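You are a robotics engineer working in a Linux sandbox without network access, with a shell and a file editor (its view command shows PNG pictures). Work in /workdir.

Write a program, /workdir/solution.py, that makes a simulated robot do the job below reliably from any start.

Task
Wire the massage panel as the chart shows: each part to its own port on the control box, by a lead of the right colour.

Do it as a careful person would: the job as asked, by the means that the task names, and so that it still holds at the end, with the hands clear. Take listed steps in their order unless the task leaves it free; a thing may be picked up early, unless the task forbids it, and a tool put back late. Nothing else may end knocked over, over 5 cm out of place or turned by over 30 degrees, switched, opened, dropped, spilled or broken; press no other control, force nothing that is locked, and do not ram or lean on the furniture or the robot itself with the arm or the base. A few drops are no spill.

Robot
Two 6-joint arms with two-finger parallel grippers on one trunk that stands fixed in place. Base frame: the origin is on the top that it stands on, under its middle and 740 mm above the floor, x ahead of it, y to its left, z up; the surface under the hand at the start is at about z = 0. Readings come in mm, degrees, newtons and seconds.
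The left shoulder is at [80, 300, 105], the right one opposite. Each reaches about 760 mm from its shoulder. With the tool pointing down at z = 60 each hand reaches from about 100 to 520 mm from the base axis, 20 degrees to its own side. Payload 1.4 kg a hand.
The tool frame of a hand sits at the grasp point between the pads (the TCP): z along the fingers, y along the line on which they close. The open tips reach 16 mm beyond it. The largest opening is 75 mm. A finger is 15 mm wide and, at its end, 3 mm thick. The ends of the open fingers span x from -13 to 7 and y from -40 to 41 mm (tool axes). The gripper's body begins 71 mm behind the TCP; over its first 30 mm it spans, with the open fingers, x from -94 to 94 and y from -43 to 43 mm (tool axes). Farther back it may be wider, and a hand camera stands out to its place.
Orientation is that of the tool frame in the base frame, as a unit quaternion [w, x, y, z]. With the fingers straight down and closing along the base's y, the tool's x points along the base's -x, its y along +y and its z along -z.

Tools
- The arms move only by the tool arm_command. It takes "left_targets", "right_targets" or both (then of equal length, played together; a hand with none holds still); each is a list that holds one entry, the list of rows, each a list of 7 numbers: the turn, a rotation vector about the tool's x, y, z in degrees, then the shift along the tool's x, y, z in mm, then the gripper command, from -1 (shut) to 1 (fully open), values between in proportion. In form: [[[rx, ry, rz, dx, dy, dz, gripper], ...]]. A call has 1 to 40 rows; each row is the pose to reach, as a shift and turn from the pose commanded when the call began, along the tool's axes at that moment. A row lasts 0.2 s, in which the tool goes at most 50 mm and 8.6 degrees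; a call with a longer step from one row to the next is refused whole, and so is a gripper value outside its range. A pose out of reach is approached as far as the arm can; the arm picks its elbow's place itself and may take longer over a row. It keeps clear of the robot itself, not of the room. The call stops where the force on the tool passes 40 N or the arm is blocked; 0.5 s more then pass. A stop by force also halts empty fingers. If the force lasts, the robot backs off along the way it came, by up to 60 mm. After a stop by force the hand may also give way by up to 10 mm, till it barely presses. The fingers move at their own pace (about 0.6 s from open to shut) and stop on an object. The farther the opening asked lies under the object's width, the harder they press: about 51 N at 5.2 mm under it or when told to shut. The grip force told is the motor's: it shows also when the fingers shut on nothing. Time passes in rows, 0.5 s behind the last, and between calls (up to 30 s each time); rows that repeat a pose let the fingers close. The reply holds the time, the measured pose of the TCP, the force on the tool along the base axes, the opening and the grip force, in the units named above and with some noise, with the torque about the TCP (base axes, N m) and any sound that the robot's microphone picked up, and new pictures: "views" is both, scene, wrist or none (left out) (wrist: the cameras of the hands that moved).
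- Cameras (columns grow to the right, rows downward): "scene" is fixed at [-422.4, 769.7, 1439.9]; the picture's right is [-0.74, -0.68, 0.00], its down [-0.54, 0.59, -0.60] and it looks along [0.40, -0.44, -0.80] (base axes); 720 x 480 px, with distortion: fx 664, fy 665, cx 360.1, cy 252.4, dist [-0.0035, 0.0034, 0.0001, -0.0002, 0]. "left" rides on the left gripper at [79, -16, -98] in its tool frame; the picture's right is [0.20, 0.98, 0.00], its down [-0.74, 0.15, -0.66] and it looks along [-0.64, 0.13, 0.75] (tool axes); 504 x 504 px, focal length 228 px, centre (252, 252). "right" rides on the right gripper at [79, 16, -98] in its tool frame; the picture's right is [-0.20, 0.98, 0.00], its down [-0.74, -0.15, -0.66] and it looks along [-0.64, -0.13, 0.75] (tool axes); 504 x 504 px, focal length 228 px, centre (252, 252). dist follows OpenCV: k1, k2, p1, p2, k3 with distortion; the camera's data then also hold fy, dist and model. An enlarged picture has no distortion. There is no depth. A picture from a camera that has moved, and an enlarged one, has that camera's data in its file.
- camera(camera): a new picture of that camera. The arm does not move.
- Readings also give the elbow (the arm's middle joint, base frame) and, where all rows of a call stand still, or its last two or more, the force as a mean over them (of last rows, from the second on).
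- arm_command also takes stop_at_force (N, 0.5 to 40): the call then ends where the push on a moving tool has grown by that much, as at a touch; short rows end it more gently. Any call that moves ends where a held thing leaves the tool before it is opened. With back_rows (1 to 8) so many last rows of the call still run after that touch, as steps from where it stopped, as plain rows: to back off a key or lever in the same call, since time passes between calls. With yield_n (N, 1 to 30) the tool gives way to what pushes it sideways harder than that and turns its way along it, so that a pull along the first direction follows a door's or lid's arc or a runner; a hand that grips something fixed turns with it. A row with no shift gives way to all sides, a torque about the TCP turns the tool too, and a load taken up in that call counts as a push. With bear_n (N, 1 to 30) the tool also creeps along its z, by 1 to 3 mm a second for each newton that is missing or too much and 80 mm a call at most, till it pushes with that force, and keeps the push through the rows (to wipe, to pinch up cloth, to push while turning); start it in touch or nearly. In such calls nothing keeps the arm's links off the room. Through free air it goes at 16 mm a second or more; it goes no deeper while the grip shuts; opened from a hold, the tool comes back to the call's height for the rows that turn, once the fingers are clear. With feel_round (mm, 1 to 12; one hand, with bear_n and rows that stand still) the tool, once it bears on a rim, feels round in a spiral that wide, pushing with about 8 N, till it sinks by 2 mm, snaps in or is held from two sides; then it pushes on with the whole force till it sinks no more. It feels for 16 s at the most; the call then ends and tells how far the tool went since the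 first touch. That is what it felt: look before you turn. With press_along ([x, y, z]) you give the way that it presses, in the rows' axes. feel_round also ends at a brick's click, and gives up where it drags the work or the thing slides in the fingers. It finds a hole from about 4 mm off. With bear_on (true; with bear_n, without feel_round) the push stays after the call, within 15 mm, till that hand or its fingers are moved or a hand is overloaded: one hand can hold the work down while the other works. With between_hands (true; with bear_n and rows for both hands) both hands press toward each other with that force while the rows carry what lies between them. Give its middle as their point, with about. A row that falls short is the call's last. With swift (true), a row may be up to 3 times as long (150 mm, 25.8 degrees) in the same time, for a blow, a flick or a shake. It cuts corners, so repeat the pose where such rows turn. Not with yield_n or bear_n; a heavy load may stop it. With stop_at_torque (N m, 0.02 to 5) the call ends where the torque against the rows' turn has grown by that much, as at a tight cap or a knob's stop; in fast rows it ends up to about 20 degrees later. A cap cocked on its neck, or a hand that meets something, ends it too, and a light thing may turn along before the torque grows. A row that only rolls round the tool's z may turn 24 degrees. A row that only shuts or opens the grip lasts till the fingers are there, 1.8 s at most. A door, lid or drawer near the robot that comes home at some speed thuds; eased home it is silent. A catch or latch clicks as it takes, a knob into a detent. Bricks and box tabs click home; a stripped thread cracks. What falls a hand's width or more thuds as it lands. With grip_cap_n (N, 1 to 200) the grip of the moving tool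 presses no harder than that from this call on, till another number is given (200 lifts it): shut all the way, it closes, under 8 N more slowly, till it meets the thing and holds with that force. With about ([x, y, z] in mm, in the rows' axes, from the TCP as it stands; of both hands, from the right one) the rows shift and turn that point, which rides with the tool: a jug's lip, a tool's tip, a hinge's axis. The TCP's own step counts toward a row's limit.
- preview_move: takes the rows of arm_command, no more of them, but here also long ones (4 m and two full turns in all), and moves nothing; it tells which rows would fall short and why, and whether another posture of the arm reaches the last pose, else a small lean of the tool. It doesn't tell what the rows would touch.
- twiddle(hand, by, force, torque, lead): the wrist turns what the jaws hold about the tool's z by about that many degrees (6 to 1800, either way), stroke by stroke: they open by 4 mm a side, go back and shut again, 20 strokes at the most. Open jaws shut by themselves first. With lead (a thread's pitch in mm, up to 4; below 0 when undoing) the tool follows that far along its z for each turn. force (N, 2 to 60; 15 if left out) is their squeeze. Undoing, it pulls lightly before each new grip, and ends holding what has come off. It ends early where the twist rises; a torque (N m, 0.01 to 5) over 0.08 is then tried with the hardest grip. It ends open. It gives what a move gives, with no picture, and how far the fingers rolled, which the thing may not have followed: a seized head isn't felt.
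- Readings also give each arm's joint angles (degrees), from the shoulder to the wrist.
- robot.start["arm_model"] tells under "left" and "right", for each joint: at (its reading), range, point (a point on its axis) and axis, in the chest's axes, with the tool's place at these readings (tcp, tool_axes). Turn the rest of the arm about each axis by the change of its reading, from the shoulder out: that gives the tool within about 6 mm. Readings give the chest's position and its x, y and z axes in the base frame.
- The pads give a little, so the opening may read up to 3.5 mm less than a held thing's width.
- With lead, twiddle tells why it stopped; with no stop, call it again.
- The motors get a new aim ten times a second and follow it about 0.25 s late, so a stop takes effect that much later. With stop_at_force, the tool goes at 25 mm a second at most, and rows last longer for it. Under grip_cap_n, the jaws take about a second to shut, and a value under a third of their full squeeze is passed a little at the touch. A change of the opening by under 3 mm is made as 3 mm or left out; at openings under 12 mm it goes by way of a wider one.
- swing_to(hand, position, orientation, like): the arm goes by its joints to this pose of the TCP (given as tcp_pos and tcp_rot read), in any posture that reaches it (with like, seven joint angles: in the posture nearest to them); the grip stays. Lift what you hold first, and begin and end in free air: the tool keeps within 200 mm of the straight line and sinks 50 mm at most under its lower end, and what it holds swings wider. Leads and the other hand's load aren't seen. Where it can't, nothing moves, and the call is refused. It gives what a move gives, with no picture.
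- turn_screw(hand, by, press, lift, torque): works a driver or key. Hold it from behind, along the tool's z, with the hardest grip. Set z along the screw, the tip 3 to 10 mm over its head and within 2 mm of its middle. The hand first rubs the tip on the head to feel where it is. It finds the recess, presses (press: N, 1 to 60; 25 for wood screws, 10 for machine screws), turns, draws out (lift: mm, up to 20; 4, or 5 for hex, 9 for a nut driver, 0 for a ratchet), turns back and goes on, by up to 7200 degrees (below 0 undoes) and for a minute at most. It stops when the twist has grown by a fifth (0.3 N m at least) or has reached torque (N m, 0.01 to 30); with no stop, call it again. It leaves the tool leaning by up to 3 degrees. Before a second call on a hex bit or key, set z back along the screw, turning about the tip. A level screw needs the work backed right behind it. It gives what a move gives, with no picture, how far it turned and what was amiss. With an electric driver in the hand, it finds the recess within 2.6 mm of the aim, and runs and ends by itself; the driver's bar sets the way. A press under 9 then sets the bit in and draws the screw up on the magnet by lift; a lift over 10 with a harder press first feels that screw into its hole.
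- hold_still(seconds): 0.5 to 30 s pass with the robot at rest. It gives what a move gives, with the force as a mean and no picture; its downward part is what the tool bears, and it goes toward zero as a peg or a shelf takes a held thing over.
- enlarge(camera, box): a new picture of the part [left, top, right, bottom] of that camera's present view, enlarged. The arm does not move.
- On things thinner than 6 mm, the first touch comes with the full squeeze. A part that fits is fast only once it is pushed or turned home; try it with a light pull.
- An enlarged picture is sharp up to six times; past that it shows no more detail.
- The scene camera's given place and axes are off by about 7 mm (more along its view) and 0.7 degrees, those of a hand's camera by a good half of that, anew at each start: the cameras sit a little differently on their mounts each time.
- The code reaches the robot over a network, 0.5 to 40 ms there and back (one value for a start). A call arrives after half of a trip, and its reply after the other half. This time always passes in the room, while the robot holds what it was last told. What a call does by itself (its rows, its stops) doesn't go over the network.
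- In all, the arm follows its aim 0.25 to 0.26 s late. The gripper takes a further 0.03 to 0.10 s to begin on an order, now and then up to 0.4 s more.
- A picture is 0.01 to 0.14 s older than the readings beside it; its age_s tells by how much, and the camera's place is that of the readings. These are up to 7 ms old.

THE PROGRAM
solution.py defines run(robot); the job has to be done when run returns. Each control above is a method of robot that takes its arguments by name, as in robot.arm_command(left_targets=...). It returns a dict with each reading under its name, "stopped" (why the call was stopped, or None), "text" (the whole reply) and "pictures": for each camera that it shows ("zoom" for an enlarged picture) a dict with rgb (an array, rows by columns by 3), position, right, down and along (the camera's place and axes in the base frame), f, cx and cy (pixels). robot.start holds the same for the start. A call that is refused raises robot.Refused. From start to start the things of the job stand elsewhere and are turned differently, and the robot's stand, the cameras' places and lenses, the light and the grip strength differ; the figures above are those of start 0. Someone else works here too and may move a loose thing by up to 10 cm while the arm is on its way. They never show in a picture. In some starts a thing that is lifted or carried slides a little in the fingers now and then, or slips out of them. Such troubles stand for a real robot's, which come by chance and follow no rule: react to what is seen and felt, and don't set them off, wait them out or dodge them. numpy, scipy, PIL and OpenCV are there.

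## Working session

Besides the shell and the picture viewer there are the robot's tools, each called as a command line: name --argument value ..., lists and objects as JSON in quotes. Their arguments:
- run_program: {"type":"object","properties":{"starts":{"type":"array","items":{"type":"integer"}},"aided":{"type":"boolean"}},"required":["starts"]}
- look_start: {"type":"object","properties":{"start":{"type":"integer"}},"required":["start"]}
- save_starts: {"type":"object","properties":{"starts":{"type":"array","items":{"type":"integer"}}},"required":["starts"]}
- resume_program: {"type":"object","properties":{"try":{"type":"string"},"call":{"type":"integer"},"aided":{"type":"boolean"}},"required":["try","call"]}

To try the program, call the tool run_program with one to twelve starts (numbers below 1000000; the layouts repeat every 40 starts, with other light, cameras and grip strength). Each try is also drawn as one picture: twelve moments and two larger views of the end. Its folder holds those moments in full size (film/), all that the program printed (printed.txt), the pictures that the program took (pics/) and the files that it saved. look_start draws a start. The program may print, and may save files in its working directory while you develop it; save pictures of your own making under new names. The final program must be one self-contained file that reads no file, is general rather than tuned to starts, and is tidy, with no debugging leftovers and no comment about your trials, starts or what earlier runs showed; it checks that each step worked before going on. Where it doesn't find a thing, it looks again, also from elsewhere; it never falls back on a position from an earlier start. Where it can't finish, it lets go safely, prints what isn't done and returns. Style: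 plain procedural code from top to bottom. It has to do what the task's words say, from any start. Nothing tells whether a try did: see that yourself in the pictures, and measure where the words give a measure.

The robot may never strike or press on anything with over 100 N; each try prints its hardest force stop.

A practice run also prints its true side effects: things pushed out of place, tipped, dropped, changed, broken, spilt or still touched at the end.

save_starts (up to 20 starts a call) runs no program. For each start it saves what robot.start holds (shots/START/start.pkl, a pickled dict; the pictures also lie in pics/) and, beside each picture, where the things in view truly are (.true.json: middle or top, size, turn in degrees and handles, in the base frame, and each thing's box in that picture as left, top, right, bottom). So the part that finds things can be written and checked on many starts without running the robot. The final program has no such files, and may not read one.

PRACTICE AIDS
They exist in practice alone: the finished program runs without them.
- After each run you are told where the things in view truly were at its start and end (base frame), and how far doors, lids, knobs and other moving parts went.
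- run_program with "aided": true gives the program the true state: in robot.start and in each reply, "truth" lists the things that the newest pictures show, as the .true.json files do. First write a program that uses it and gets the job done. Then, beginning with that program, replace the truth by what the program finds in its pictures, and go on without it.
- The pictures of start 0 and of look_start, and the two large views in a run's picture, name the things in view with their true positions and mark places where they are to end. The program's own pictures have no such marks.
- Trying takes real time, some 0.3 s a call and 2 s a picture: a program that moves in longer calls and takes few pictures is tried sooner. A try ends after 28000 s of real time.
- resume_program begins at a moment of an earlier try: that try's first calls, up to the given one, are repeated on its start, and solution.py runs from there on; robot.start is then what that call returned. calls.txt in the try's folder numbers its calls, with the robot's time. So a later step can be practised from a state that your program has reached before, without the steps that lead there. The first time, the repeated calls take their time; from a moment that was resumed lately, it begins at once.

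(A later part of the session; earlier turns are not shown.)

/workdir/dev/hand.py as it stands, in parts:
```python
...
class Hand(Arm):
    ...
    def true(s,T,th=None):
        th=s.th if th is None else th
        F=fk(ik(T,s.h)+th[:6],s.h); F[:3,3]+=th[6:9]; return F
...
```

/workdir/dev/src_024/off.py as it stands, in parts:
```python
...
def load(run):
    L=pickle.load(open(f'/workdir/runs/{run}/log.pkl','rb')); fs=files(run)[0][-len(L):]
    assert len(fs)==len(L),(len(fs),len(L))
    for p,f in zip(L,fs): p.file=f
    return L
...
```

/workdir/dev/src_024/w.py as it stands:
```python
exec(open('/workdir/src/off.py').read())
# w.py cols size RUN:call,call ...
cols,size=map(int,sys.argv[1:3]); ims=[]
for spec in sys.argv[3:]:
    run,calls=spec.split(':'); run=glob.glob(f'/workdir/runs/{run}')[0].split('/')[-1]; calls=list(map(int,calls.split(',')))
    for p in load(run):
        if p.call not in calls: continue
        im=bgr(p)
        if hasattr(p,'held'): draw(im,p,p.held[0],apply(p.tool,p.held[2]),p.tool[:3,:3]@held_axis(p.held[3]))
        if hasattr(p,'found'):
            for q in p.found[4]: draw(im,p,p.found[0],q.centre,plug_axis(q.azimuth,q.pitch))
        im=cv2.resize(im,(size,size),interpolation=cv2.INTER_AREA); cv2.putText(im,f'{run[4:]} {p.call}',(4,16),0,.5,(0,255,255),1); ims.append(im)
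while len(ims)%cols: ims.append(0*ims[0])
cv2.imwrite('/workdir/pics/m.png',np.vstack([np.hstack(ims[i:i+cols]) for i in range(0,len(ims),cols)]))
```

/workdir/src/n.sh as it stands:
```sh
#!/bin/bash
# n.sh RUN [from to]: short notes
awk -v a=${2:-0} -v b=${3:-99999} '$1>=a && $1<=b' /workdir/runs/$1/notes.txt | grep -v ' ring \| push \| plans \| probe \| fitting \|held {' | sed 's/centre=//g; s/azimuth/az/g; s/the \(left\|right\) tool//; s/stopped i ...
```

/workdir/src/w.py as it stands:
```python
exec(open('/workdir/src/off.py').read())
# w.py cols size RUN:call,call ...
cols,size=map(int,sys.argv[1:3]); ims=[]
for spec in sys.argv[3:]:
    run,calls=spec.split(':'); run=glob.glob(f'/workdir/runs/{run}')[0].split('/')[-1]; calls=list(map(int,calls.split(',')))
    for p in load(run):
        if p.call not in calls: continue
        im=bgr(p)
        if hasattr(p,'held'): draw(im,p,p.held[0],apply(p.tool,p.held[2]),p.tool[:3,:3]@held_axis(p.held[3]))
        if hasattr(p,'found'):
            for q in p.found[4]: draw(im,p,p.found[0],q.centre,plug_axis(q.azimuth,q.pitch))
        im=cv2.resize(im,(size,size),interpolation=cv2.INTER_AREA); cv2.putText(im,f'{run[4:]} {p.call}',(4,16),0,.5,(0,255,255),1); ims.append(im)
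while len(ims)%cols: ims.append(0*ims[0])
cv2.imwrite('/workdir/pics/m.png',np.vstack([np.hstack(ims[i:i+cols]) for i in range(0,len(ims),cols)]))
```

```bash
cd /workdir; for s in 2 3 19; do echo "#### $s"; src/n.sh 024_start$s | tail -60; done
```

```text
#### 2
43 ===== BATT 0 t 64.4
47  look left (-170.0 145.0 6.0) [{(-189.0 148.9 5.8) az=87.2 pitch=-0.81 fit=1.00}]
50 pick {(-188.0 146.9 5.4) az=87.1 pitch=-0.30 fit=1.05} {cost=0.00 az=87.1 tilt=-15 gap=28.0}
57   gap 10.9 54.9
59 wall [(-86.0 122.8 36.0) 75]
85   hop 0 aim (0.0 -7.5 -4.5) tip (0.1 -7.8 0.3) miss (-0.8 9.9) [-0.20 1.5 11.5]
88   hop 1 aim (-0.8 2.4 -4.2) tip (0.2 2.2 -1.2) miss (0.3 -1.8) [1.20 -0.50 3.9]
89 [heard: snap]
89   feel (-1.6 1.8 -11.9) [-1.00 5.4 25.0] [heard: snap]
93 ===== BATT 1 t 133.4
98  look right (-10.0 -179.0 15.0) [{(-33.0 -200.6 5.7) az=277.6 pitch=-0.00 fit=0.98}]
98 free {(-33.0 -200.6 5.7) az=277.6 pitch=-0.00 fit=0.98} right {wall=[(-80.0 -122.0 36.0) 270] az=-135.0 tilt=17 cost=45.4}
100 pick {(-34.2 -197.0 7.2) az=279.6 pitch=3.9 fit=0.91} None
100 TROUBLE the plug can't be taken where it was seen
104 ===== BATT 1 t 153.4
107  look right (-10.0 -179.0 15.0) [{(-32.9 -199.7 5.5) az=277.6 pitch=0.01 fit=0.99}]
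107 free {(-32.9 -199.7 5.5) az=277.6 pitch=0.01 fit=0.99} right {wall=[(-80.0 -122.0 36.0) 270] az=-135.0 tilt=17 cost=45.4}
109 pick {(-35.1 -195.4 7.3) az=280.7 pitch=5.6 fit=0.90} None
109 TROUBLE the plug can't be taken where it was seen
113 ===== BATT 1 t 166.8
116  look right (-10.0 -179.0 15.0) [{(-34.4 -201.4 6.3) az=274.0 pitch=-0.34 fit=0.97}]
118  look right (-10.0 -179.0 15.0) [{(-36.9 -199.4 6.8) az=279.4 pitch=4.5 fit=0.98}]
120  look right (-10.0 -179.0 15.0) [{(-35.4 -199.5 6.3) az=283.7 pitch=2.5 fit=0.85}]
120 TROUBLE the free end is not to be seen
124 ===== BATT 1 t 182.1
#### 3
173   hop 0 aim (0.0 7.5 -4.5) tip (-1.6 7.3 1.3) miss (0.6 -9.9) [0.10 -0.60 10.7]
176   hop 1 aim (0.6 -2.4 -3.2) tip (0.1 -2.2 -1.6) miss (0.0 3.7) [-0.20 0.30 2.7]
177 [heard: snap]
177   feel (-1.7 -0.1 -15.8) [-2.5 -4.9 24.8] [heard: snap]
181 ===== HAND 1 t 257.8
186  look left (-10.0 215.0 15.0) [{(2.8 204.8 6.5) az=106.5 pitch=2.8 fit=1.05}]
186 free {(2.8 204.8 6.5) az=106.5 pitch=2.8 fit=1.05} left {wall=[(-74.0 122.8 36.0) 105] az=152.2 tilt=17 cost=31.1}
188 pick {(2.4 205.2 6.1) az=104.9 pitch=1.5 fit=1.13} {cost=5.0 az=104.9 tilt=-10 gap=28.0}
195   gap 10.9 57.8
216   hop 0 aim (6.6 -3.5 -4.5) tip (6.5 -2.0 0.0) miss (-10.1 1.2) [-3.0 2.9 14.5]
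219   hop 1 aim (-3.5 -2.3 -4.5) tip (-2.1 -1.3 -4.1) miss (5.1 -2.3) [1.10 0.00 4.4]
220 [heard: snap]
220   feel (-2.8 -0.8 -18.1) [-5.4 5.0 25.2] [heard: snap]
228 check 7 []
228 ===== M1 0 t 325.9
230  look right (-170.0 -290.0 6.0) [{(-187.2 -301.0 5.5) az=177.1 pitch=-3.0 fit=0.74} {(-170.7 -221.6 5.8) az=178.2 pitch=1.8 fit=0.60}]
232 pick {(-171.0 -221.2 4.8) az=181.0 pitch=-0.81 fit=0.81} {cost=0.00 az=181.0 tilt=-15 gap=28.0}
238   gap 10.9 57.9
240 wall [(-57.0 -145.0 36.0) 180]
265   hop 0 aim (0.0 7.5 -4.5) tip (-0.7 6.8 1.3) miss (0.2 -8.5) [0.30 -0.10 9.4]
268   hop 1 aim (0.2 -1.0 -3.2) tip (0.0 -1.8 -1.0) miss (0.3 3.5) [0.90 0.10 3.6]
269 [heard: snap]
269   feel (-2.6 0.1 -13.3) [-2.1 -4.2 25.9] [heard: snap]
273 ===== M1 1 t 388.2
278  look left (-10.0 263.0 15.0) [{(-16.0 244.6 6.3) az=101.3 pitch=1.5 fit=0.95}]
278 free {(-16.0 244.6 6.3) az=101.3 pitch=1.5 fit=0.95} left {wall=[(74.0 122.8 36.0) 75] az=74.6 tilt=17 cost=16.9}
280 pick {(-16.3 243.9 6.5) az=100.0 pitch=2.3 fit=0.98} {cost=0.00 az=100.0 tilt=-15 gap=28.0}
285   gap 10.9 57.8
305   hop 0 aim (-2.0 -7.2 -4.5) tip (-2.4 -7.2 -2.1) miss (0.5 9.5) [1.10 -0.60 6.0]
308   hop 1 aim (-1.5 2.2 -6.6) tip (-1.6 2.6 -5.1) miss (-0.6 -3.7) [1.40 1.00 4.1]
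309 [heard: snap]
309   feel (-3.6 -0.1 -15.6) [-0.90 0.80 24.4] [heard: snap]
318 check 6 []
318 ===== M2 0 t 457.2
322  look left (-170.0 290.0 6.0) [{(-173.6 221.0 6.0) az=181.1 pitch=-5.8 fit=0.75} {(-120.4 358.4 6.1) az=169.2 pitch=-3.9 fit=0.65}]
324 pick {(-173.0 219.9 3.0) az=181.4 pitch=-0.07 fit=0.76} {cost=0.00 az=181.4 tilt=-15 gap=28.0}
331   gap 10.9 57.9
333 wall [(-57.0 145.0 36.0) 180]
358   hop 0 aim (2.6 -7.0 -4.5) tip (1.9 -6.2 -0.1) miss (-3.1 8.5) [-1.00 1.10 8.1]
361   hop 1 aim (-0.5 1.4 -4.6) tip (-0.7 1.8 -2.2) miss (1.2 -3.1) [0.50 -0.90 3.1]
362 [heard: snap]
362   feel (-2.3 0.3 -13.0) [-3.5 4.8 25.1] [heard: snap]
366 ===== M2 1 t 523.8
370  look right (-10.0 -199.0 15.0) [{(-13.6 -201.7 6.0) az=237.6 pitch=-1.7 fit=0.88}]
370 free {(-13.6 -201.7 6.0) az=237.6 pitch=-1.7 fit=0.88} right {wall=[(74.0 -122.8 36.0) 285] az=-76.8 tilt=17 cost=39.9}
372 pick {(-15.0 -201.1 8.3) az=238.8 pitch=-4.5 fit=0.74} {cost=23.0 az=238.8 tilt=-10 gap=19.0}
379   gap 15.6 57.6
392 STOP  1 (right hand): the held thing left the tool; the commanded pose is now the measured one
392 TROUBLE  1 (right hand): the held thing left the tool; the commanded pose is now the measured one
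396 ===== M2 1 t 564.2
399  look right (-10.0 -199.0 15.0) []
401  look right (-10.0 -199.0 15.0) []
403  look right (-10.0 -199.0 15.0) []
403 TROUBLE the free end is not to be seen
407 ===== M2 1 t 580.8
410  look right (-10.0 -199.0 15.0) [{(87.0 -105.2 16.2) az=20.9 pitch=0.75 fit=0.59}]
412  look right (-10.0 -199.0 15.0) []
414  look right (-10.0 -199.0 15.0) []
414 TROUBLE the free end is not to be seen
418 ===== M2 1 t 597.9
#### 19
29 ===== BATT 0 t 47.5
33  look left (-170.0 145.0 6.0) [{(-146.7 134.4 5.8) az=89.9 pitch=1.29 fit=0.96}]
35  look left (-170.0 -145.0 6.0) [{(-156.4 -153.3 5.8) az=270.4 pitch=1.8 fit=0.98}]
38 pick {(-155.4 -152.6 5.3) az=268.8 pitch=-0.74 fit=1.09} {cost=10.0 az=268.8 tilt=-5 gap=28.0}
43   gap 10.9 53.0
45 wall [(-80.0 -122.0 36.0) 270]
69   hop 0 aim (1.3 -7.4 -4.5) tip (-0.1 -7.1 0.3) miss (-1.6 9.1) [-1.00 1.30 15.8]
72   hop 1 aim (-0.3 1.7 -4.2) tip (-1.0 2.3 -1.8) miss (0.7 -2.7) [0.00 0.40 6.0]
73 [heard: snap]
73   feel (-2.7 0.0 -11.6) [-0.50 1.6 24.1] [heard: snap]
77 ===== BATT 1 t 118.9
81  look left (-10.0 -179.0 15.0) [{(2.9 -163.7 16.2) az=237.1 pitch=-1.13 fit=1.04}]
81 free {(2.9 -163.7 16.2) az=237.1 pitch=-1.13 fit=1.04} left {wall=[(-74.0 -122.8 36.0) 255] az=-135.0 tilt=17 cost=26.1}
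83 pick {(1.3 -163.8 16.3) az=237.1 pitch=-0.27 fit=1.13} {cost=0.00 az=237.1 tilt=-15 gap=28.0}
88   gap 10.9 53.2
112   hop 0 aim (5.3 5.3 -4.5) tip (5.2 4.7 -0.8) miss (-6.9 -6.0) [-3.6 -0.30 18.0]
115   hop 1 aim (-1.6 -0.7 -5.3) tip (-1.5 -1.3 -3.8) miss (3.3 3.7) [-2.2 -0.30 10.9]
116 [heard: snap]
116   feel (-4.0 -1.3 -11.6) [-4.3 -1.6 26.7] [heard: snap]
123 check 10 []
123 ===== HAND 0 t 178.2
125  look left (-170.0 -290.0 6.0) [{(-178.9 -323.4 5.8) az=193.8 pitch=0.05 fit=0.95}]
127 pick {(-179.5 -321.2 6.7) az=191.8 pitch=-1.6 fit=0.98} {cost=0.00 az=191.8 tilt=-15 gap=28.0}
134   gap 11.1 53.3
136 wall [(-57.0 -145.0 36.0) 180]
164   hop 0 aim (0.0 7.5 -4.5) tip (0.0 8.2 0.1) miss (-0.3 -8.7) [0.50 -1.10 13.2]
167   hop 1 aim (-0.3 -1.2 -4.4) tip (-0.1 -0.3 -3.3) miss (-0.4 3.7) [0.80 0.40 4.1]
168 [heard: snap]
168   feel (-2.6 0.1 -16.5) [-1.20 -3.6 25.2] [heard: snap]
172 ===== HAND 1 t 242.6
176  look left (-10.0 215.0 15.0) []
178  look left (-10.0 215.0 15.0) []
182  look left (-10.0 215.0 15.0) []
182 TROUBLE the free end is not to be seen
186 ===== HAND 1 t 270.9
190  look left (-10.0 215.0 15.0) []
192  look left (-10.0 215.0 15.0) []
196  look left (-10.0 215.0 15.0) []
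196 TROUBLE the free end is not to be seen
200 ===== HAND 1 t 301.1
204  look left (-10.0 215.0 15.0) []
206  look left (-10.0 215.0 15.0) []
210  look left (-10.0 215.0 15.0) []
210 TROUBLE the free end is not to be seen
214 ===== HAND 1 t 331.1
```

```bash
cd /workdir; python3 src/w.py 3 420 024_start2:98,100 024_start19:176,178,182 024_start3:372,410; cp pics/m.png pics/m1.png;  python3 src/v.py 024_start19 scene 140 200 3 440; cp pics/m.png pics/m2.png; python3 src/v.py 024_start3 379 393 4 330; cp pics/m.png pics/m3.png; awk '$1>=370 && $1<=396' runs/024_start3/notes.txt | cut -c1-200
```

```text
370  look right (-10.0 -199.0 15.0) [{centre=(-13.6 -201.7 6.0) azimuth=237.6 pitch=-1.7 fit=0.88}]
370 free {centre=(-13.6 -201.7 6.0) azimuth=237.6 pitch=-1.7 fit=0.88} right {wall=[(74.0 -122.8 36.0) 285] azimuth=-76.8 tilt=17 cost=39.9}
372 pick {centre=(-15.0 -201.1 8.3) azimuth=238.8 pitch=-4.5 fit=0.74} {cost=23.0 azimuth=238.8 tilt=-10 gap=19.0}
377   probe (-1.3 -2.4 1.6) [1.8 0.90 5.9]
379   gap 15.6 57.6
381   held {angle=82.7 ahead=5.0 fit=2.1} tilt 92.7 [83]
384   held {angle=81.1 ahead=5.0 fit=2.6} tilt 64.0 [57]
388   push 2.0 (-0.6 -0.1 16.8) [-3.1 0.10 -0.50] 4.2
389   held {angle=25.0 ahead=1.6 fit=2.0} tilt 7.2 [14]
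390   push 4.9 (0.3 -1.0 15.0) [-3.5 1.40 0.80] 3.7
391   held {angle=23.0 ahead=1.00 fit=2.0} tilt 4.8 [16]
392 STOP stopped in row 1 (right hand): the held thing left the tool; the commanded pose is now the measured one
392 TROUBLE stopped in row 1 (right hand): the held thing left the tool; the commanded pose is now the measured one
396 ===== M2 1 t 564.2
```

View /workdir/pics/m1.png

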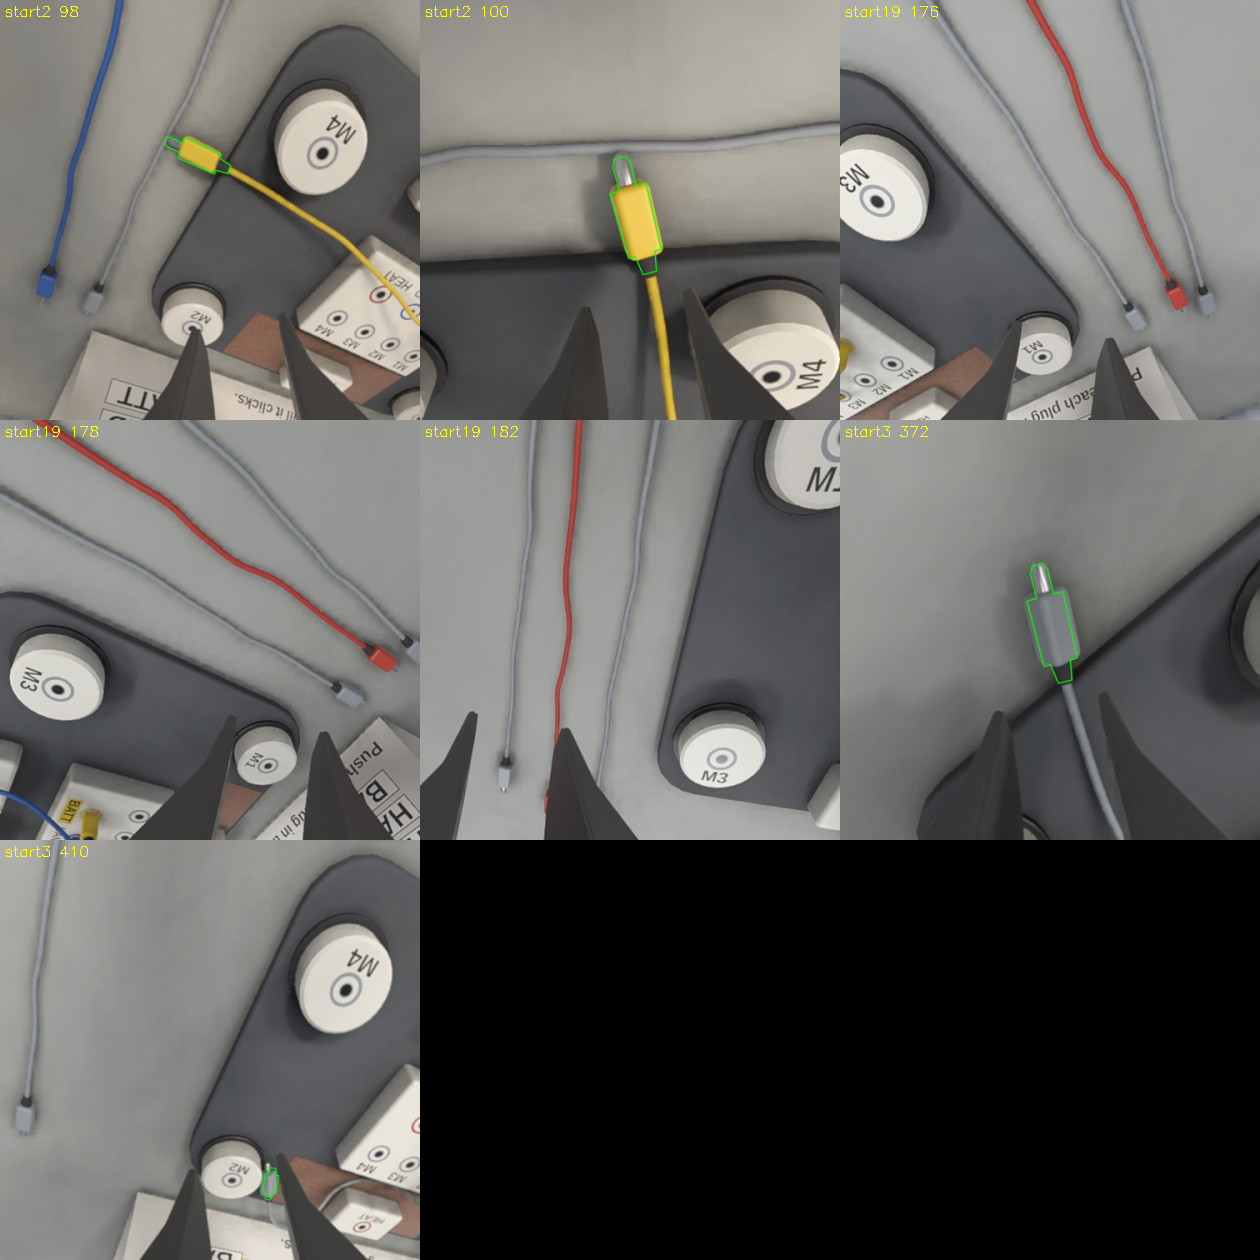

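View /workdir/pics/m2.png

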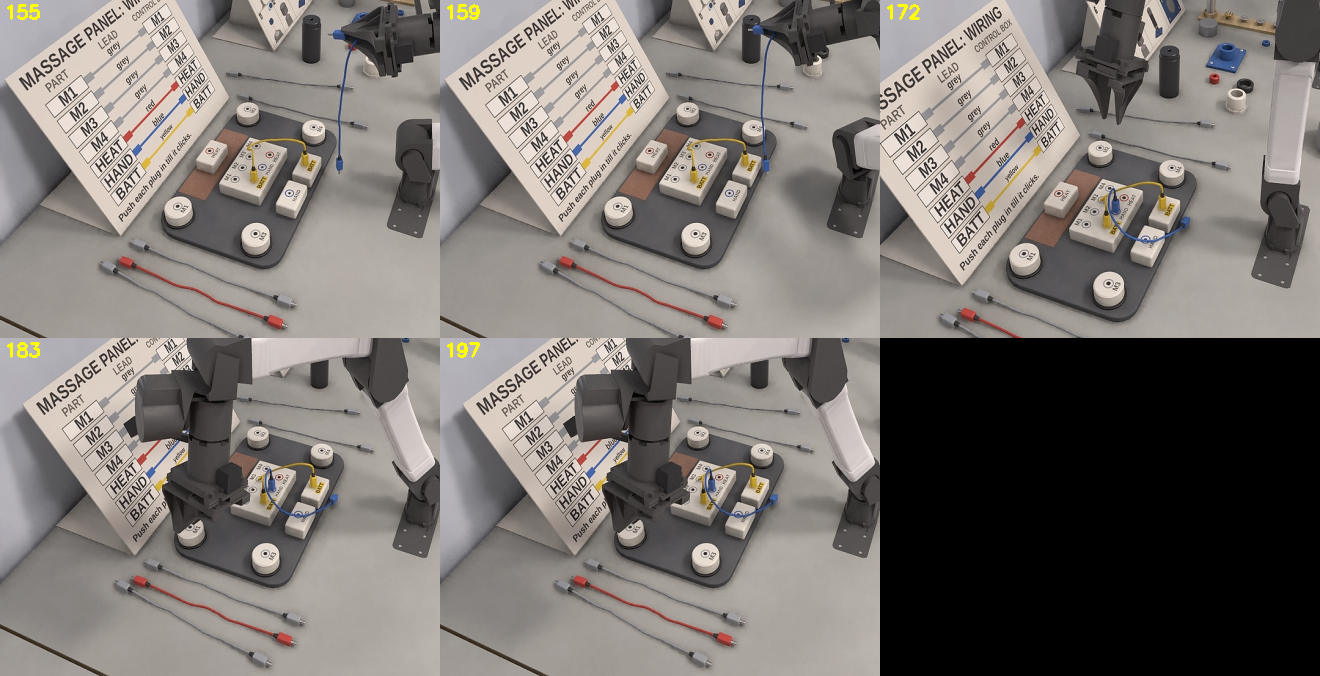

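View /workdir/pics/m3.png

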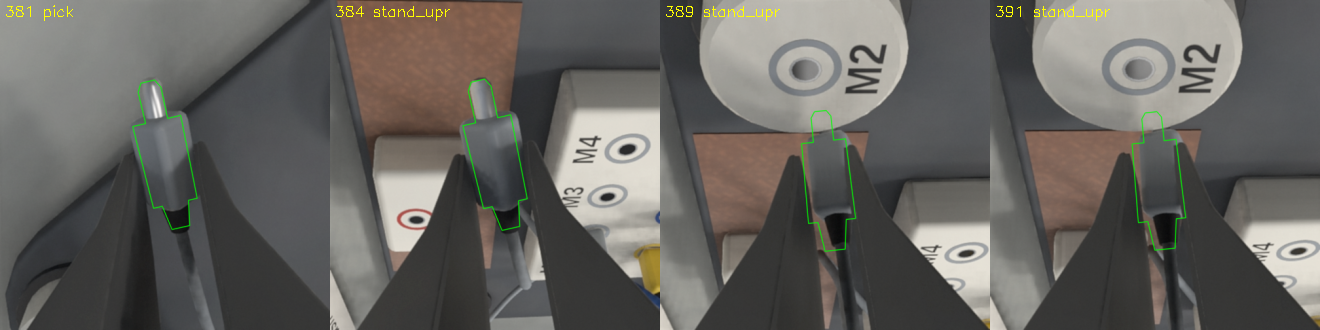

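```bash
cd /workdir; sed -n 146,166p runs/024_start19/calls.txt | cut -c1-260; awk '$1>=134 && $1<=166' runs/024_start19/notes.txt | cut -c1-200; grep plans runs/024_start19/notes.txt; cat src/lay.py
```

```text
146 207.0 s arm_command
147 207.0 s enlarge
148 208.2 s arm_command
149 210.1 s arm_command
150 210.2 s enlarge
151 214.9 s arm_command
152 218.0 s arm_command
153 220.1 s arm_command
154 221.3 s arm_command
155 221.4 s enlarge
156 222.2 s arm_command
157 222.9 s arm_command
158 225.0 s arm_command
159 225.1 s enlarge
160 228.8 s arm_command
161 229.5 s arm_command
162 229.5 s enlarge
163 232.1 s arm_command
164 232.2 s enlarge
165 233.3 s arm_command
166 235.8 s arm_command
134   gap 11.1 53.3
136   held {angle=75.4 ahead=6.8 fit=2.7} tilt 90.5 []
136 wall [(-57.0 -145.0 36.0) 180]
138   held {angle=78.6 ahead=6.6 fit=2.7} tilt 61.8 []
142   push 2.0 (7.7 -3.3 23.7) [1.9 0.00 0.20] 6.0
143   held {angle=30.0 ahead=5.0 fit=2.4} tilt 10.7 []
144   push 6.4 (3.8 -3.1 22.4) [2.7 -0.30 0.90] 5.9
145   held {angle=23.5 ahead=4.6 fit=2.4} tilt 4.1 []
146   push 8.9 (1.1 -3.0 22.5) [2.1 -0.10 0.30] 5.1
147   held {angle=18.3 ahead=4.0 fit=2.4} tilt 1.3 []
150   held {angle=18.8 ahead=4.2 fit=2.8} tilt 1.5 []
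150  fitting {cost=0.00 azimuth=-90 tilt=20.8}
162   held {angle=20.0 ahead=4.4 fit=2.5} tilt 0.7 []
164    ring (-0.3 -0.4 0.0) 0.76
164   hop 0 aim (0.0 7.5 -4.5) tip (0.0 8.2 0.1) miss (-0.3 -8.7) [0.50 -1.10 13.2]
29 plans [[left {azimuth=100 tilt=17 cost=85.2 spot=(-10.0 -179.0 15.0)}]]
123 plans [[left {azimuth=-90 tilt=17 cost=111.5 spot=(-10.0 215.0 15.0)}]]
exec(open('/workdir/src/off.py').read())
import json,re
def layout(s):
    T={}
    for f in glob.glob(f'/workdir/shots/{s}/pics/*.true.json'):
        d=json.load(open(f)); d=d if isinstance(d,list) else d.get('things',d)
        for t in d:
            c=t.get('centre') or t.get('middle')
            if 'plug' in t['name'] or 'lead' in t['name']: T[(t['name'].split()[0],t['name'].split()[1],c[0],c[1])]=t
    L=[k for k in T if k[1]=='lead']; g=[k for k in L if k[0]=='grey' and k[2] in(356,391)]
    ref=[k for k in g if any(abs(abs(k[3]-j[3])-440)<2 for j in g)] or g
    cy={253:33,288:68,218:-3,606:386}[[int(k[3]) for k in g if int(k[3]) in(253,288,218,606)][0]]; cx=416 if cy in(68,-3) else 381
    P=[k for k in T if k[1]=='plug']; out=[]
    for l in L:
        ps=[p for p in P if p[0]==l[0] and abs(span(p[2:],l[2:])-144)<4]
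        best=None
        for p in ps:
            q=2*np.array(l[2:])-p[2:]
            e=min([span(q,r[2:]) for r in P if r[0]==l[0]]+[6])
            if best is None or e<best[0]: best=(e,np.array(p[2:],float),q)
        if best: out.append((l[0],[SimpleNamespace(centre=np.r_[a-[cx,cy],6],azimuth=azimuth_of(a-b)%360,pitch=0) for a,b in(best[1:],best[:0:-1])]))
    return (cx,cy),out
def fakejob(c):
    arms=[SimpleNamespace(name=n,side=s,error=np.r_[np.zeros(6),-c[0],-c[1],np.zeros(7)]) for n,s in(('left',1),('right',-1))]
    return SimpleNamespace(arms=[a for a in arms if span(base_of(a),(0,0))<600],seated={})
if __name__=='__main__':
    import time
    for c in ((381,33),(416,68),(416,-3),(381,386)):
        job=fakejob(c); print('PANEL',c)
        for name,(col,port,sock) in WIRING.items():
            t0=time.time(); lead=SimpleNamespace(port=port,socket=sock); P=[p for p in (plan_first_end(job,a,lead) for a in job.arms) if p]
            W=[plan_wall(job,w.arm,w.tilt,np.array([-180,260*w.arm.side,40]),180) for w in P]; print('      ',[(w[0][:2].round().tolist(),w[1]) for w in W]); job.seated[port]=1; p=min(P,key=lambda p:p.cost); q=plan_second_end(job,SimpleNamespace(centre=p.spot+10*UP,azimuth=90*np.sign(p.spot[1]),pitch=40),port,sock); job.seated[sock]=1
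            print('  ',name,[(w.arm.name[0],int(w.spot[1]),w.azimuth,w.tilt,int(w.cost)) for w in P],'then',q.arm.name[0],q.wall[0][:2].round(),q.wall[1],round(q.azimuth),q.tilt,'%.1fs'%(time.time()-t0))
```

```bash
cd /workdir; python3 - <<'E'
import json,glob
names={}
for f in glob.glob('shots/14/pics/*.true.json')+glob.glob('shots/2/pics/*.true.json'):
    d=json.load(open(f)); d=d if isinstance(d,list) else d.get('things',d)
    for t in d: names[t['name']]=t
for k,v in names.items(): print(k, {a:b for a,b in v.items() if a not in('name','box')})
E
grep -h -A4 'gap 1[3-6]\.' runs/0[12]*/notes.txt | cut -c1-150 | head -60; grep -l 'gap 1[3-6]\.' runs/0*/notes.txt
```

```text
grey lead {'centre': [349.0, -256.0, 3.0], 'corners': [[224.0, -257.0, 6.0], [474.0, -254.0, 6.0], [474.0, -254.0, 6.0], [224.0, -257.0, 6.0]], 'top_z': 6.0}
grey plug {'centre': [493.0, -254.0, 6.0], 'size': [12.0, 12.0, 42.0], 'yaw': -89.0, 'tilt': 90, 'foot_top_z': [0.0, 12.0]}
red lead {'centre': [391.0, 326.0, 3.0], 'corners': [[266.0, 326.0, 6.0], [516.0, 326.0, 6.0], [516.0, 326.0, 6.0], [266.0, 326.0, 6.0]], 'top_z': 6.0}
red plug {'centre': [535.0, 326.0, 6.0], 'size': [12.0, 12.0, 42.0], 'yaw': -90.0, 'tilt': 90, 'foot_top_z': [0.0, 12.0]}
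blue lead {'centre': [394.0, -196.0, 3.0], 'corners': [[269.0, -201.0, 6.0], [519.0, -190.0, 6.0], [519.0, -190.0, 6.0], [269.0, -201.0, 6.0]], 'top_z': 6.0}
blue plug {'centre': [540.0, -189.0, 6.0], 'size': [12.0, 12.0, 46.0], 'yaw': -87.0, 'tilt': 90, 'foot_top_z': [0.0, 12.0]}
115   gap 15.6 54.5
115 TROUBLE the fingers missed the plug
119 ===== BATT 1 t 166.3
122  look right (-25.0 -179.0 15.0) [{centre=(-47.5 -192.8 16.5) azimuth=304.7 pitch=46.4 fit=0.69}]
122 free {centre=(-47.5 -192.8 16.5) azimuth=304.7 pitch=46.4 fit=0.69} right {wall=[(-80.0 -122.0 36.0) 270] azimuth=-135.0 tilt=17 cost=25.4}
--
131   gap 15.2 55.4
131 TROUBLE the fingers missed the plug
135 ===== BATT 1 t 187.9
138  look right (-25.0 -179.0 15.0) [{centre=(-48.4 -195.0 16.5) azimuth=307.4 pitch=41.6 fit=0.72}]
140  look right (-25.0 -179.0 15.0) [{centre=(-47.7 -195.1 12.8) azimuth=301.0 pitch=30.9 fit=0.93}]
--
129   gap 15.6 57.8
129 TROUBLE the fingers missed the plug
133 ===== BATT 1 t 219.9
136  look right (-25.0 -179.0 15.0) [{centre=(-54.2 -191.3 17.1) azimuth=295.8 pitch=49.6 fit=0.72}]
136 free {centre=(-54.2 -191.3 17.1) azimuth=295.8 pitch=49.6 fit=0.72} right {wall=[(-80.0 -122.0 36.0) 270] azimuth=-135.0 tilt=17 cost=32.8}
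--
145   gap 15.6 57.7
145 TROUBLE the fingers missed the plug
149 ===== BATT 1 t 241.0
152  look right (-25.0 -179.0 15.0) [{centre=(-54.2 -191.2 17.0) azimuth=295.8 pitch=49.4 fit=0.71}]
154  look right (-25.0 -179.0 15.0) [{centre=(-54.6 -192.5 17.8) azimuth=296.9 pitch=51.2 fit=0.86}]
--
382   gap 15.9 53.0
384   held {angle=72.1 ahead=5.2 fit=2.2} tilt 81.8 [82]
386   held {angle=76.9 ahead=5.0 fit=2.6} tilt 60.2 [56]
390   push 2.0 (0.8 2.7 14.7) [-0.10 0.90 -0.90] 2.6
391   held {angle=4.0 ahead=6.6 fit=1.9} tilt 14.0 [9]
--
379   gap 15.6 57.6
381   held {angle=82.7 ahead=5.0 fit=2.1} tilt 92.7 [83]
384   held {angle=81.1 ahead=5.0 fit=2.6} tilt 64.0 [57]
388   push 2.0 (-0.6 -0.1 16.8) [-3.1 0.10 -0.50] 4.2
389   held {angle=25.0 ahead=1.6 fit=2.0} tilt 7.2 [14]
runs/023_start2/notes.txt
runs/023_start3/notes.txt
runs/024_start14/notes.txt
runs/024_start3/notes.txt
```

```bash
cd /workdir; awk '$1>=505 && $1<=560' runs/024_start14/notes.txt | cut -c1-170; python3 src/w.py 4 330 024_start14:515,517,520,522,384,391,393,395,397,399
```

```text
506  look left (-170.0 290.0 6.0) [{centre=(-170.5 258.3 6.3) azimuth=181.5 pitch=-4.7 fit=0.95}]
508 pick {centre=(-170.6 259.1 5.4) azimuth=178.3 pitch=-1.47 fit=1.02} {cost=0.00 azimuth=178.3 tilt=-15 gap=28.0}
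511   probe (-0.5 -0.3 -0.5) [1.7 0.20 6.6]
513   gap 11.1 52.6
515   held {angle=76.5 ahead=7.4 fit=2.7} tilt 91.5 [90]
515 wall [(-57.0 145.0 36.0) 180]
517   held {angle=78.1 ahead=7.2 fit=2.7} tilt 61.3 [59]
521   push 2.0 (11.4 0.3 20.6) [2.7 0.40 -0.90] 4.5
522   held {angle=27.0 ahead=4.6 fit=0.73} tilt 7.0 [25]
522 TROUBLE the plug sits badly in the fingers
532 ===== HEAT 0 t 746.9
532 plans [[left {azimuth=100 tilt=17 cost=225.4 spot=(-10.0 -251.0 15.0)}] [right {azimuth=120 tilt=17 cost=245.4 spot=(-10.0 -251.0 15.0)}]]
535  look left (-225.0 110.0 6.0) [{centre=(-223.3 103.4 5.5) azimuth=192.2 pitch=-0.87 fit=0.92}]
538 pick {centre=(-228.5 105.9 13.1) azimuth=205.7 pitch=32.3 fit=0.84} {cost=0.00 azimuth=205.7 tilt=-15 gap=28.0}
542   probe (0.8 -0.8 -2.0) [0.00 -0.80 0.20]
544   gap 11.5 53.3
546   held {angle=42.1 ahead=6.6 fit=2.3} tilt 57.4 [60]
546 wall [(-57.8 -139.0 36.0) 195]
548   held {angle=43.7 ahead=6.6 fit=2.7} tilt 25.3 [27]
552   push 2.0 (7.7 0.6 19.6) [1.5 2.0 -1.30] 4.5
553   held {angle=31.0 ahead=6.2 fit=2.4} tilt 11.9 [16]
554   push 6.7 (4.8 -0.1 19.8) [3.5 -1.5 1.20] 4.5
555   held {angle=28.0 ahead=5.6 fit=2.4} tilt 8.7 [12]
556   push 10.5 (2.1 -1.3 20.0) [3.2 -1.00 3.1] 4.2
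557   held {angle=22.5 ahead=5.2 fit=2.4} tilt 3.0 [7]
558   push 12.7 (-0.1 -1.6 20.2) [3.5 -0.10 3.0] 5.5
559   held {angle=19.8 ahead=4.4 fit=2.4} tilt 0.3 [4]
```

View /workdir/pics/m.png

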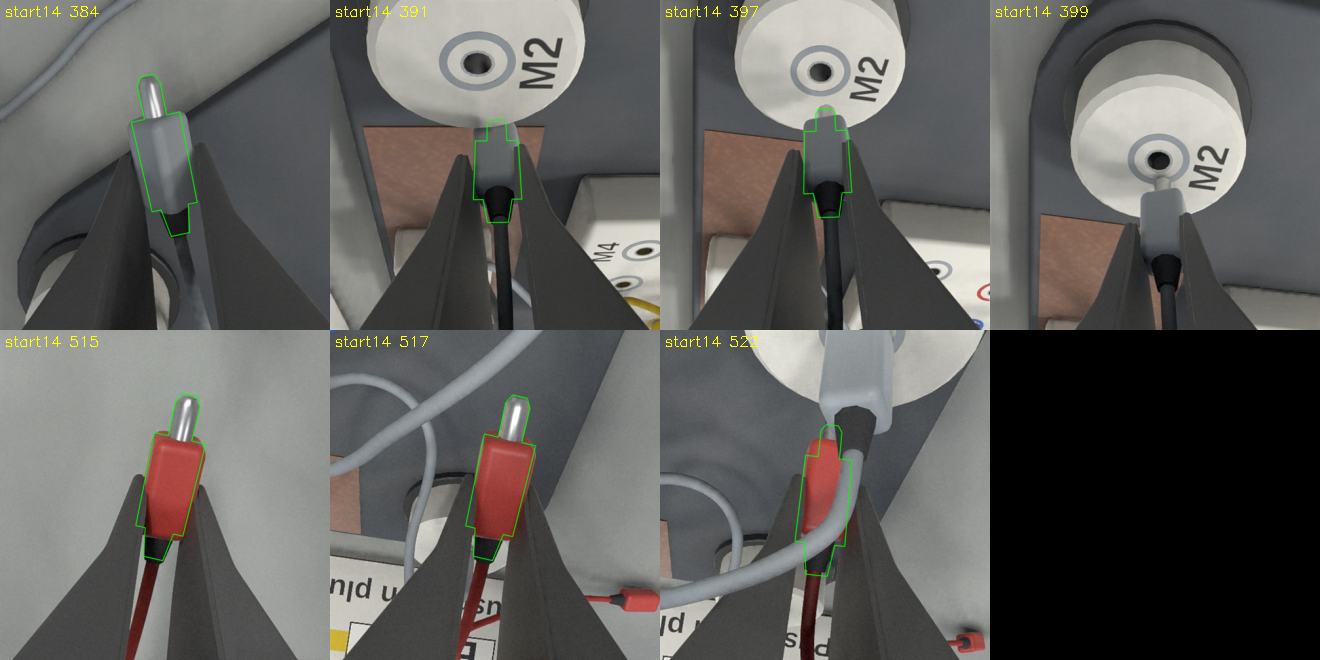

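```bash
cd /workdir; cp solution.py dev/sol_024.py; cat > solution.py <<'E'
def run(robot):
    def show(r):
        print([l[:300] for l in r['text'].split('\n') if not l.startswith(('right','chest','left_w','left_f','left_e'))], r['stopped'])
    show(robot.arm_command(left_targets=[[[0,0,0,0,0,-20*k,1] for k in range(1,16)]]))
    show(robot.arm_command(left_targets=[[[0,0,0,0,0,10*k,1] for k in range(1,4)]]))
    show(robot.arm_command(left_targets=[[[0,0,0,0,0,-20*k,1] for k in range(1,6)]+[[0,0,0,0,0,-100+20*k,1] for k in range(1,8)]]))
    show(robot.arm_command(left_targets=[[[0,0,0,0,0,0,1]]]))
E
```

```text
(no output)
```

run_program --starts '[14]' --aided true

```text
start 14: the program ran to its end; ended at 4 s after 4 calls; force stops 0; side effects: none; picture: runs/025_start14/film.png
truly, at the start (base frame, mm): grey lead middle [356.0, 253.0, 3.0]; grey plug middle [212.0, 253.0, 6.0], turned -90.0 degrees; grey plug middle [500.0, 253.0, 6.0], turned -90.0 degrees; grey lead middle [356.0, -187.0, 3.0]; grey plug middle [212.0, -187.0, 6.0], turned -90.0 degrees; grey plug middle [500.0, -187.0, 6.0], turned -90.0 degrees; grey lead middle [378.0, 373.0, 3.0]; grey plug middle [235.0, 387.0, 6.0], turned -95.0 degrees; grey plug middle [521.0, 359.0, 6.0], turned -95.0 degrees; grey lead middle [322.0, -277.0, 3.0]; grey plug middle [180.0, -254.0, 6.0], turned -99.0 degrees; grey plug middle [464.0, -301.0, 6.0], turned -99.0 degrees; red lead middle [356.0, 291.0, 3.0]; red plug middle [212.0, 291.0, 6.0], turned -90.0 degrees; red plug middle [500.0, 291.0, 6.0], turned -90.0 degrees; blue lead middle [356.0, -225.0, 3.0]
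truly, at the end (base frame, mm): grey lead middle [356.0, 253.0, 3.0]; grey plug middle [212.0, 253.0, 6.0], turned -90.0 degrees; grey plug middle [500.0, 253.0, 6.0], turned -90.0 degrees; grey lead middle [356.0, -187.0, 3.0]; grey plug middle [212.0, -187.0, 6.0], turned -90.0 degrees; grey plug middle [500.0, -187.0, 6.0], turned -90.0 degrees; grey lead middle [378.0, 373.0, 3.0]; grey plug middle [235.0, 387.0, 6.0], turned -95.0 degrees; grey plug middle [521.0, 359.0, 6.0], turned -95.0 degrees; grey lead middle [322.0, -277.0, 3.0]; grey plug middle [180.0, -254.0, 6.0], turned -99.0 degrees; grey plug middle [464.0, -301.0, 6.0], turned -99.0 degrees; red lead middle [356.0, 291.0, 3.0]; red plug middle [212.0, 291.0, 6.0], turned -90.0 degrees; red plug middle [500.0, 291.0, 6.0], turned -90.0 degrees; blue lead middle [356.0, -225.0, 3.0]
['t: 0.9', 'left_tcp_pos: [397.3, 297.6, 155.3]', 'left_tcp_rot: [0.001, -0.001, 1.0, -0.002]', 'left_joint angles: [0.2, 25.7, 0.0, 66.0, 88.2, 89.8, 0.4]', 'left hand out of reach, approached as far as the arm can: row 2 (row 2: joint 4 at its end (1 is at the shoulder); short by 22.0 mm and 0.0 degrees)', "left joints allow a turn about the tool's z of: [120.0, -120.0]"] None
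['t: 2.1', 'left_tcp_pos: [397.4, 297.3, 124.3]', 'left_tcp_rot: [-0.001, -0.001, 1.0, -0.002]', 'left_joint angles: [0.3, 24.7, 0.0, 74.6, 80.8, 89.8, 0.4]', "left joints allow a turn about the tool's z of: [120.0, -120.0]"] None
['t: 3.0', 'left_tcp_pos: [396.9, 297.6, 155.2]', 'left_tcp_rot: [0.004, -0.002, 1.0, -0.004]', 'left_joint angles: [0.1, 25.1, 0.0, 66.8, 87.6, 89.5, 0.3]', 'left hand out of reach, approached as far as the arm can: row 2 (row 2: joint 4 at its end (1 is at the shoulder); short by 9.0 mm and 0.0 degrees)', "left joints allow a turn about the tool's z of: [120.0, -120.0]"] None
['t: 3.7', 'left_tcp_pos: [396.8, 297.7, 155.1]', 'left_tcp_rot: [0.004, -0.002, 1.0, -0.003]', 'left_mean force: [0.99, 0.0, 0.46]', 'left_joint angles: [0.1, 25.1, 0.0, 66.8, 87.6, 89.6, 0.3]', "left joints allow a turn about the tool's z of: [120.0, -120.0]"] None
```

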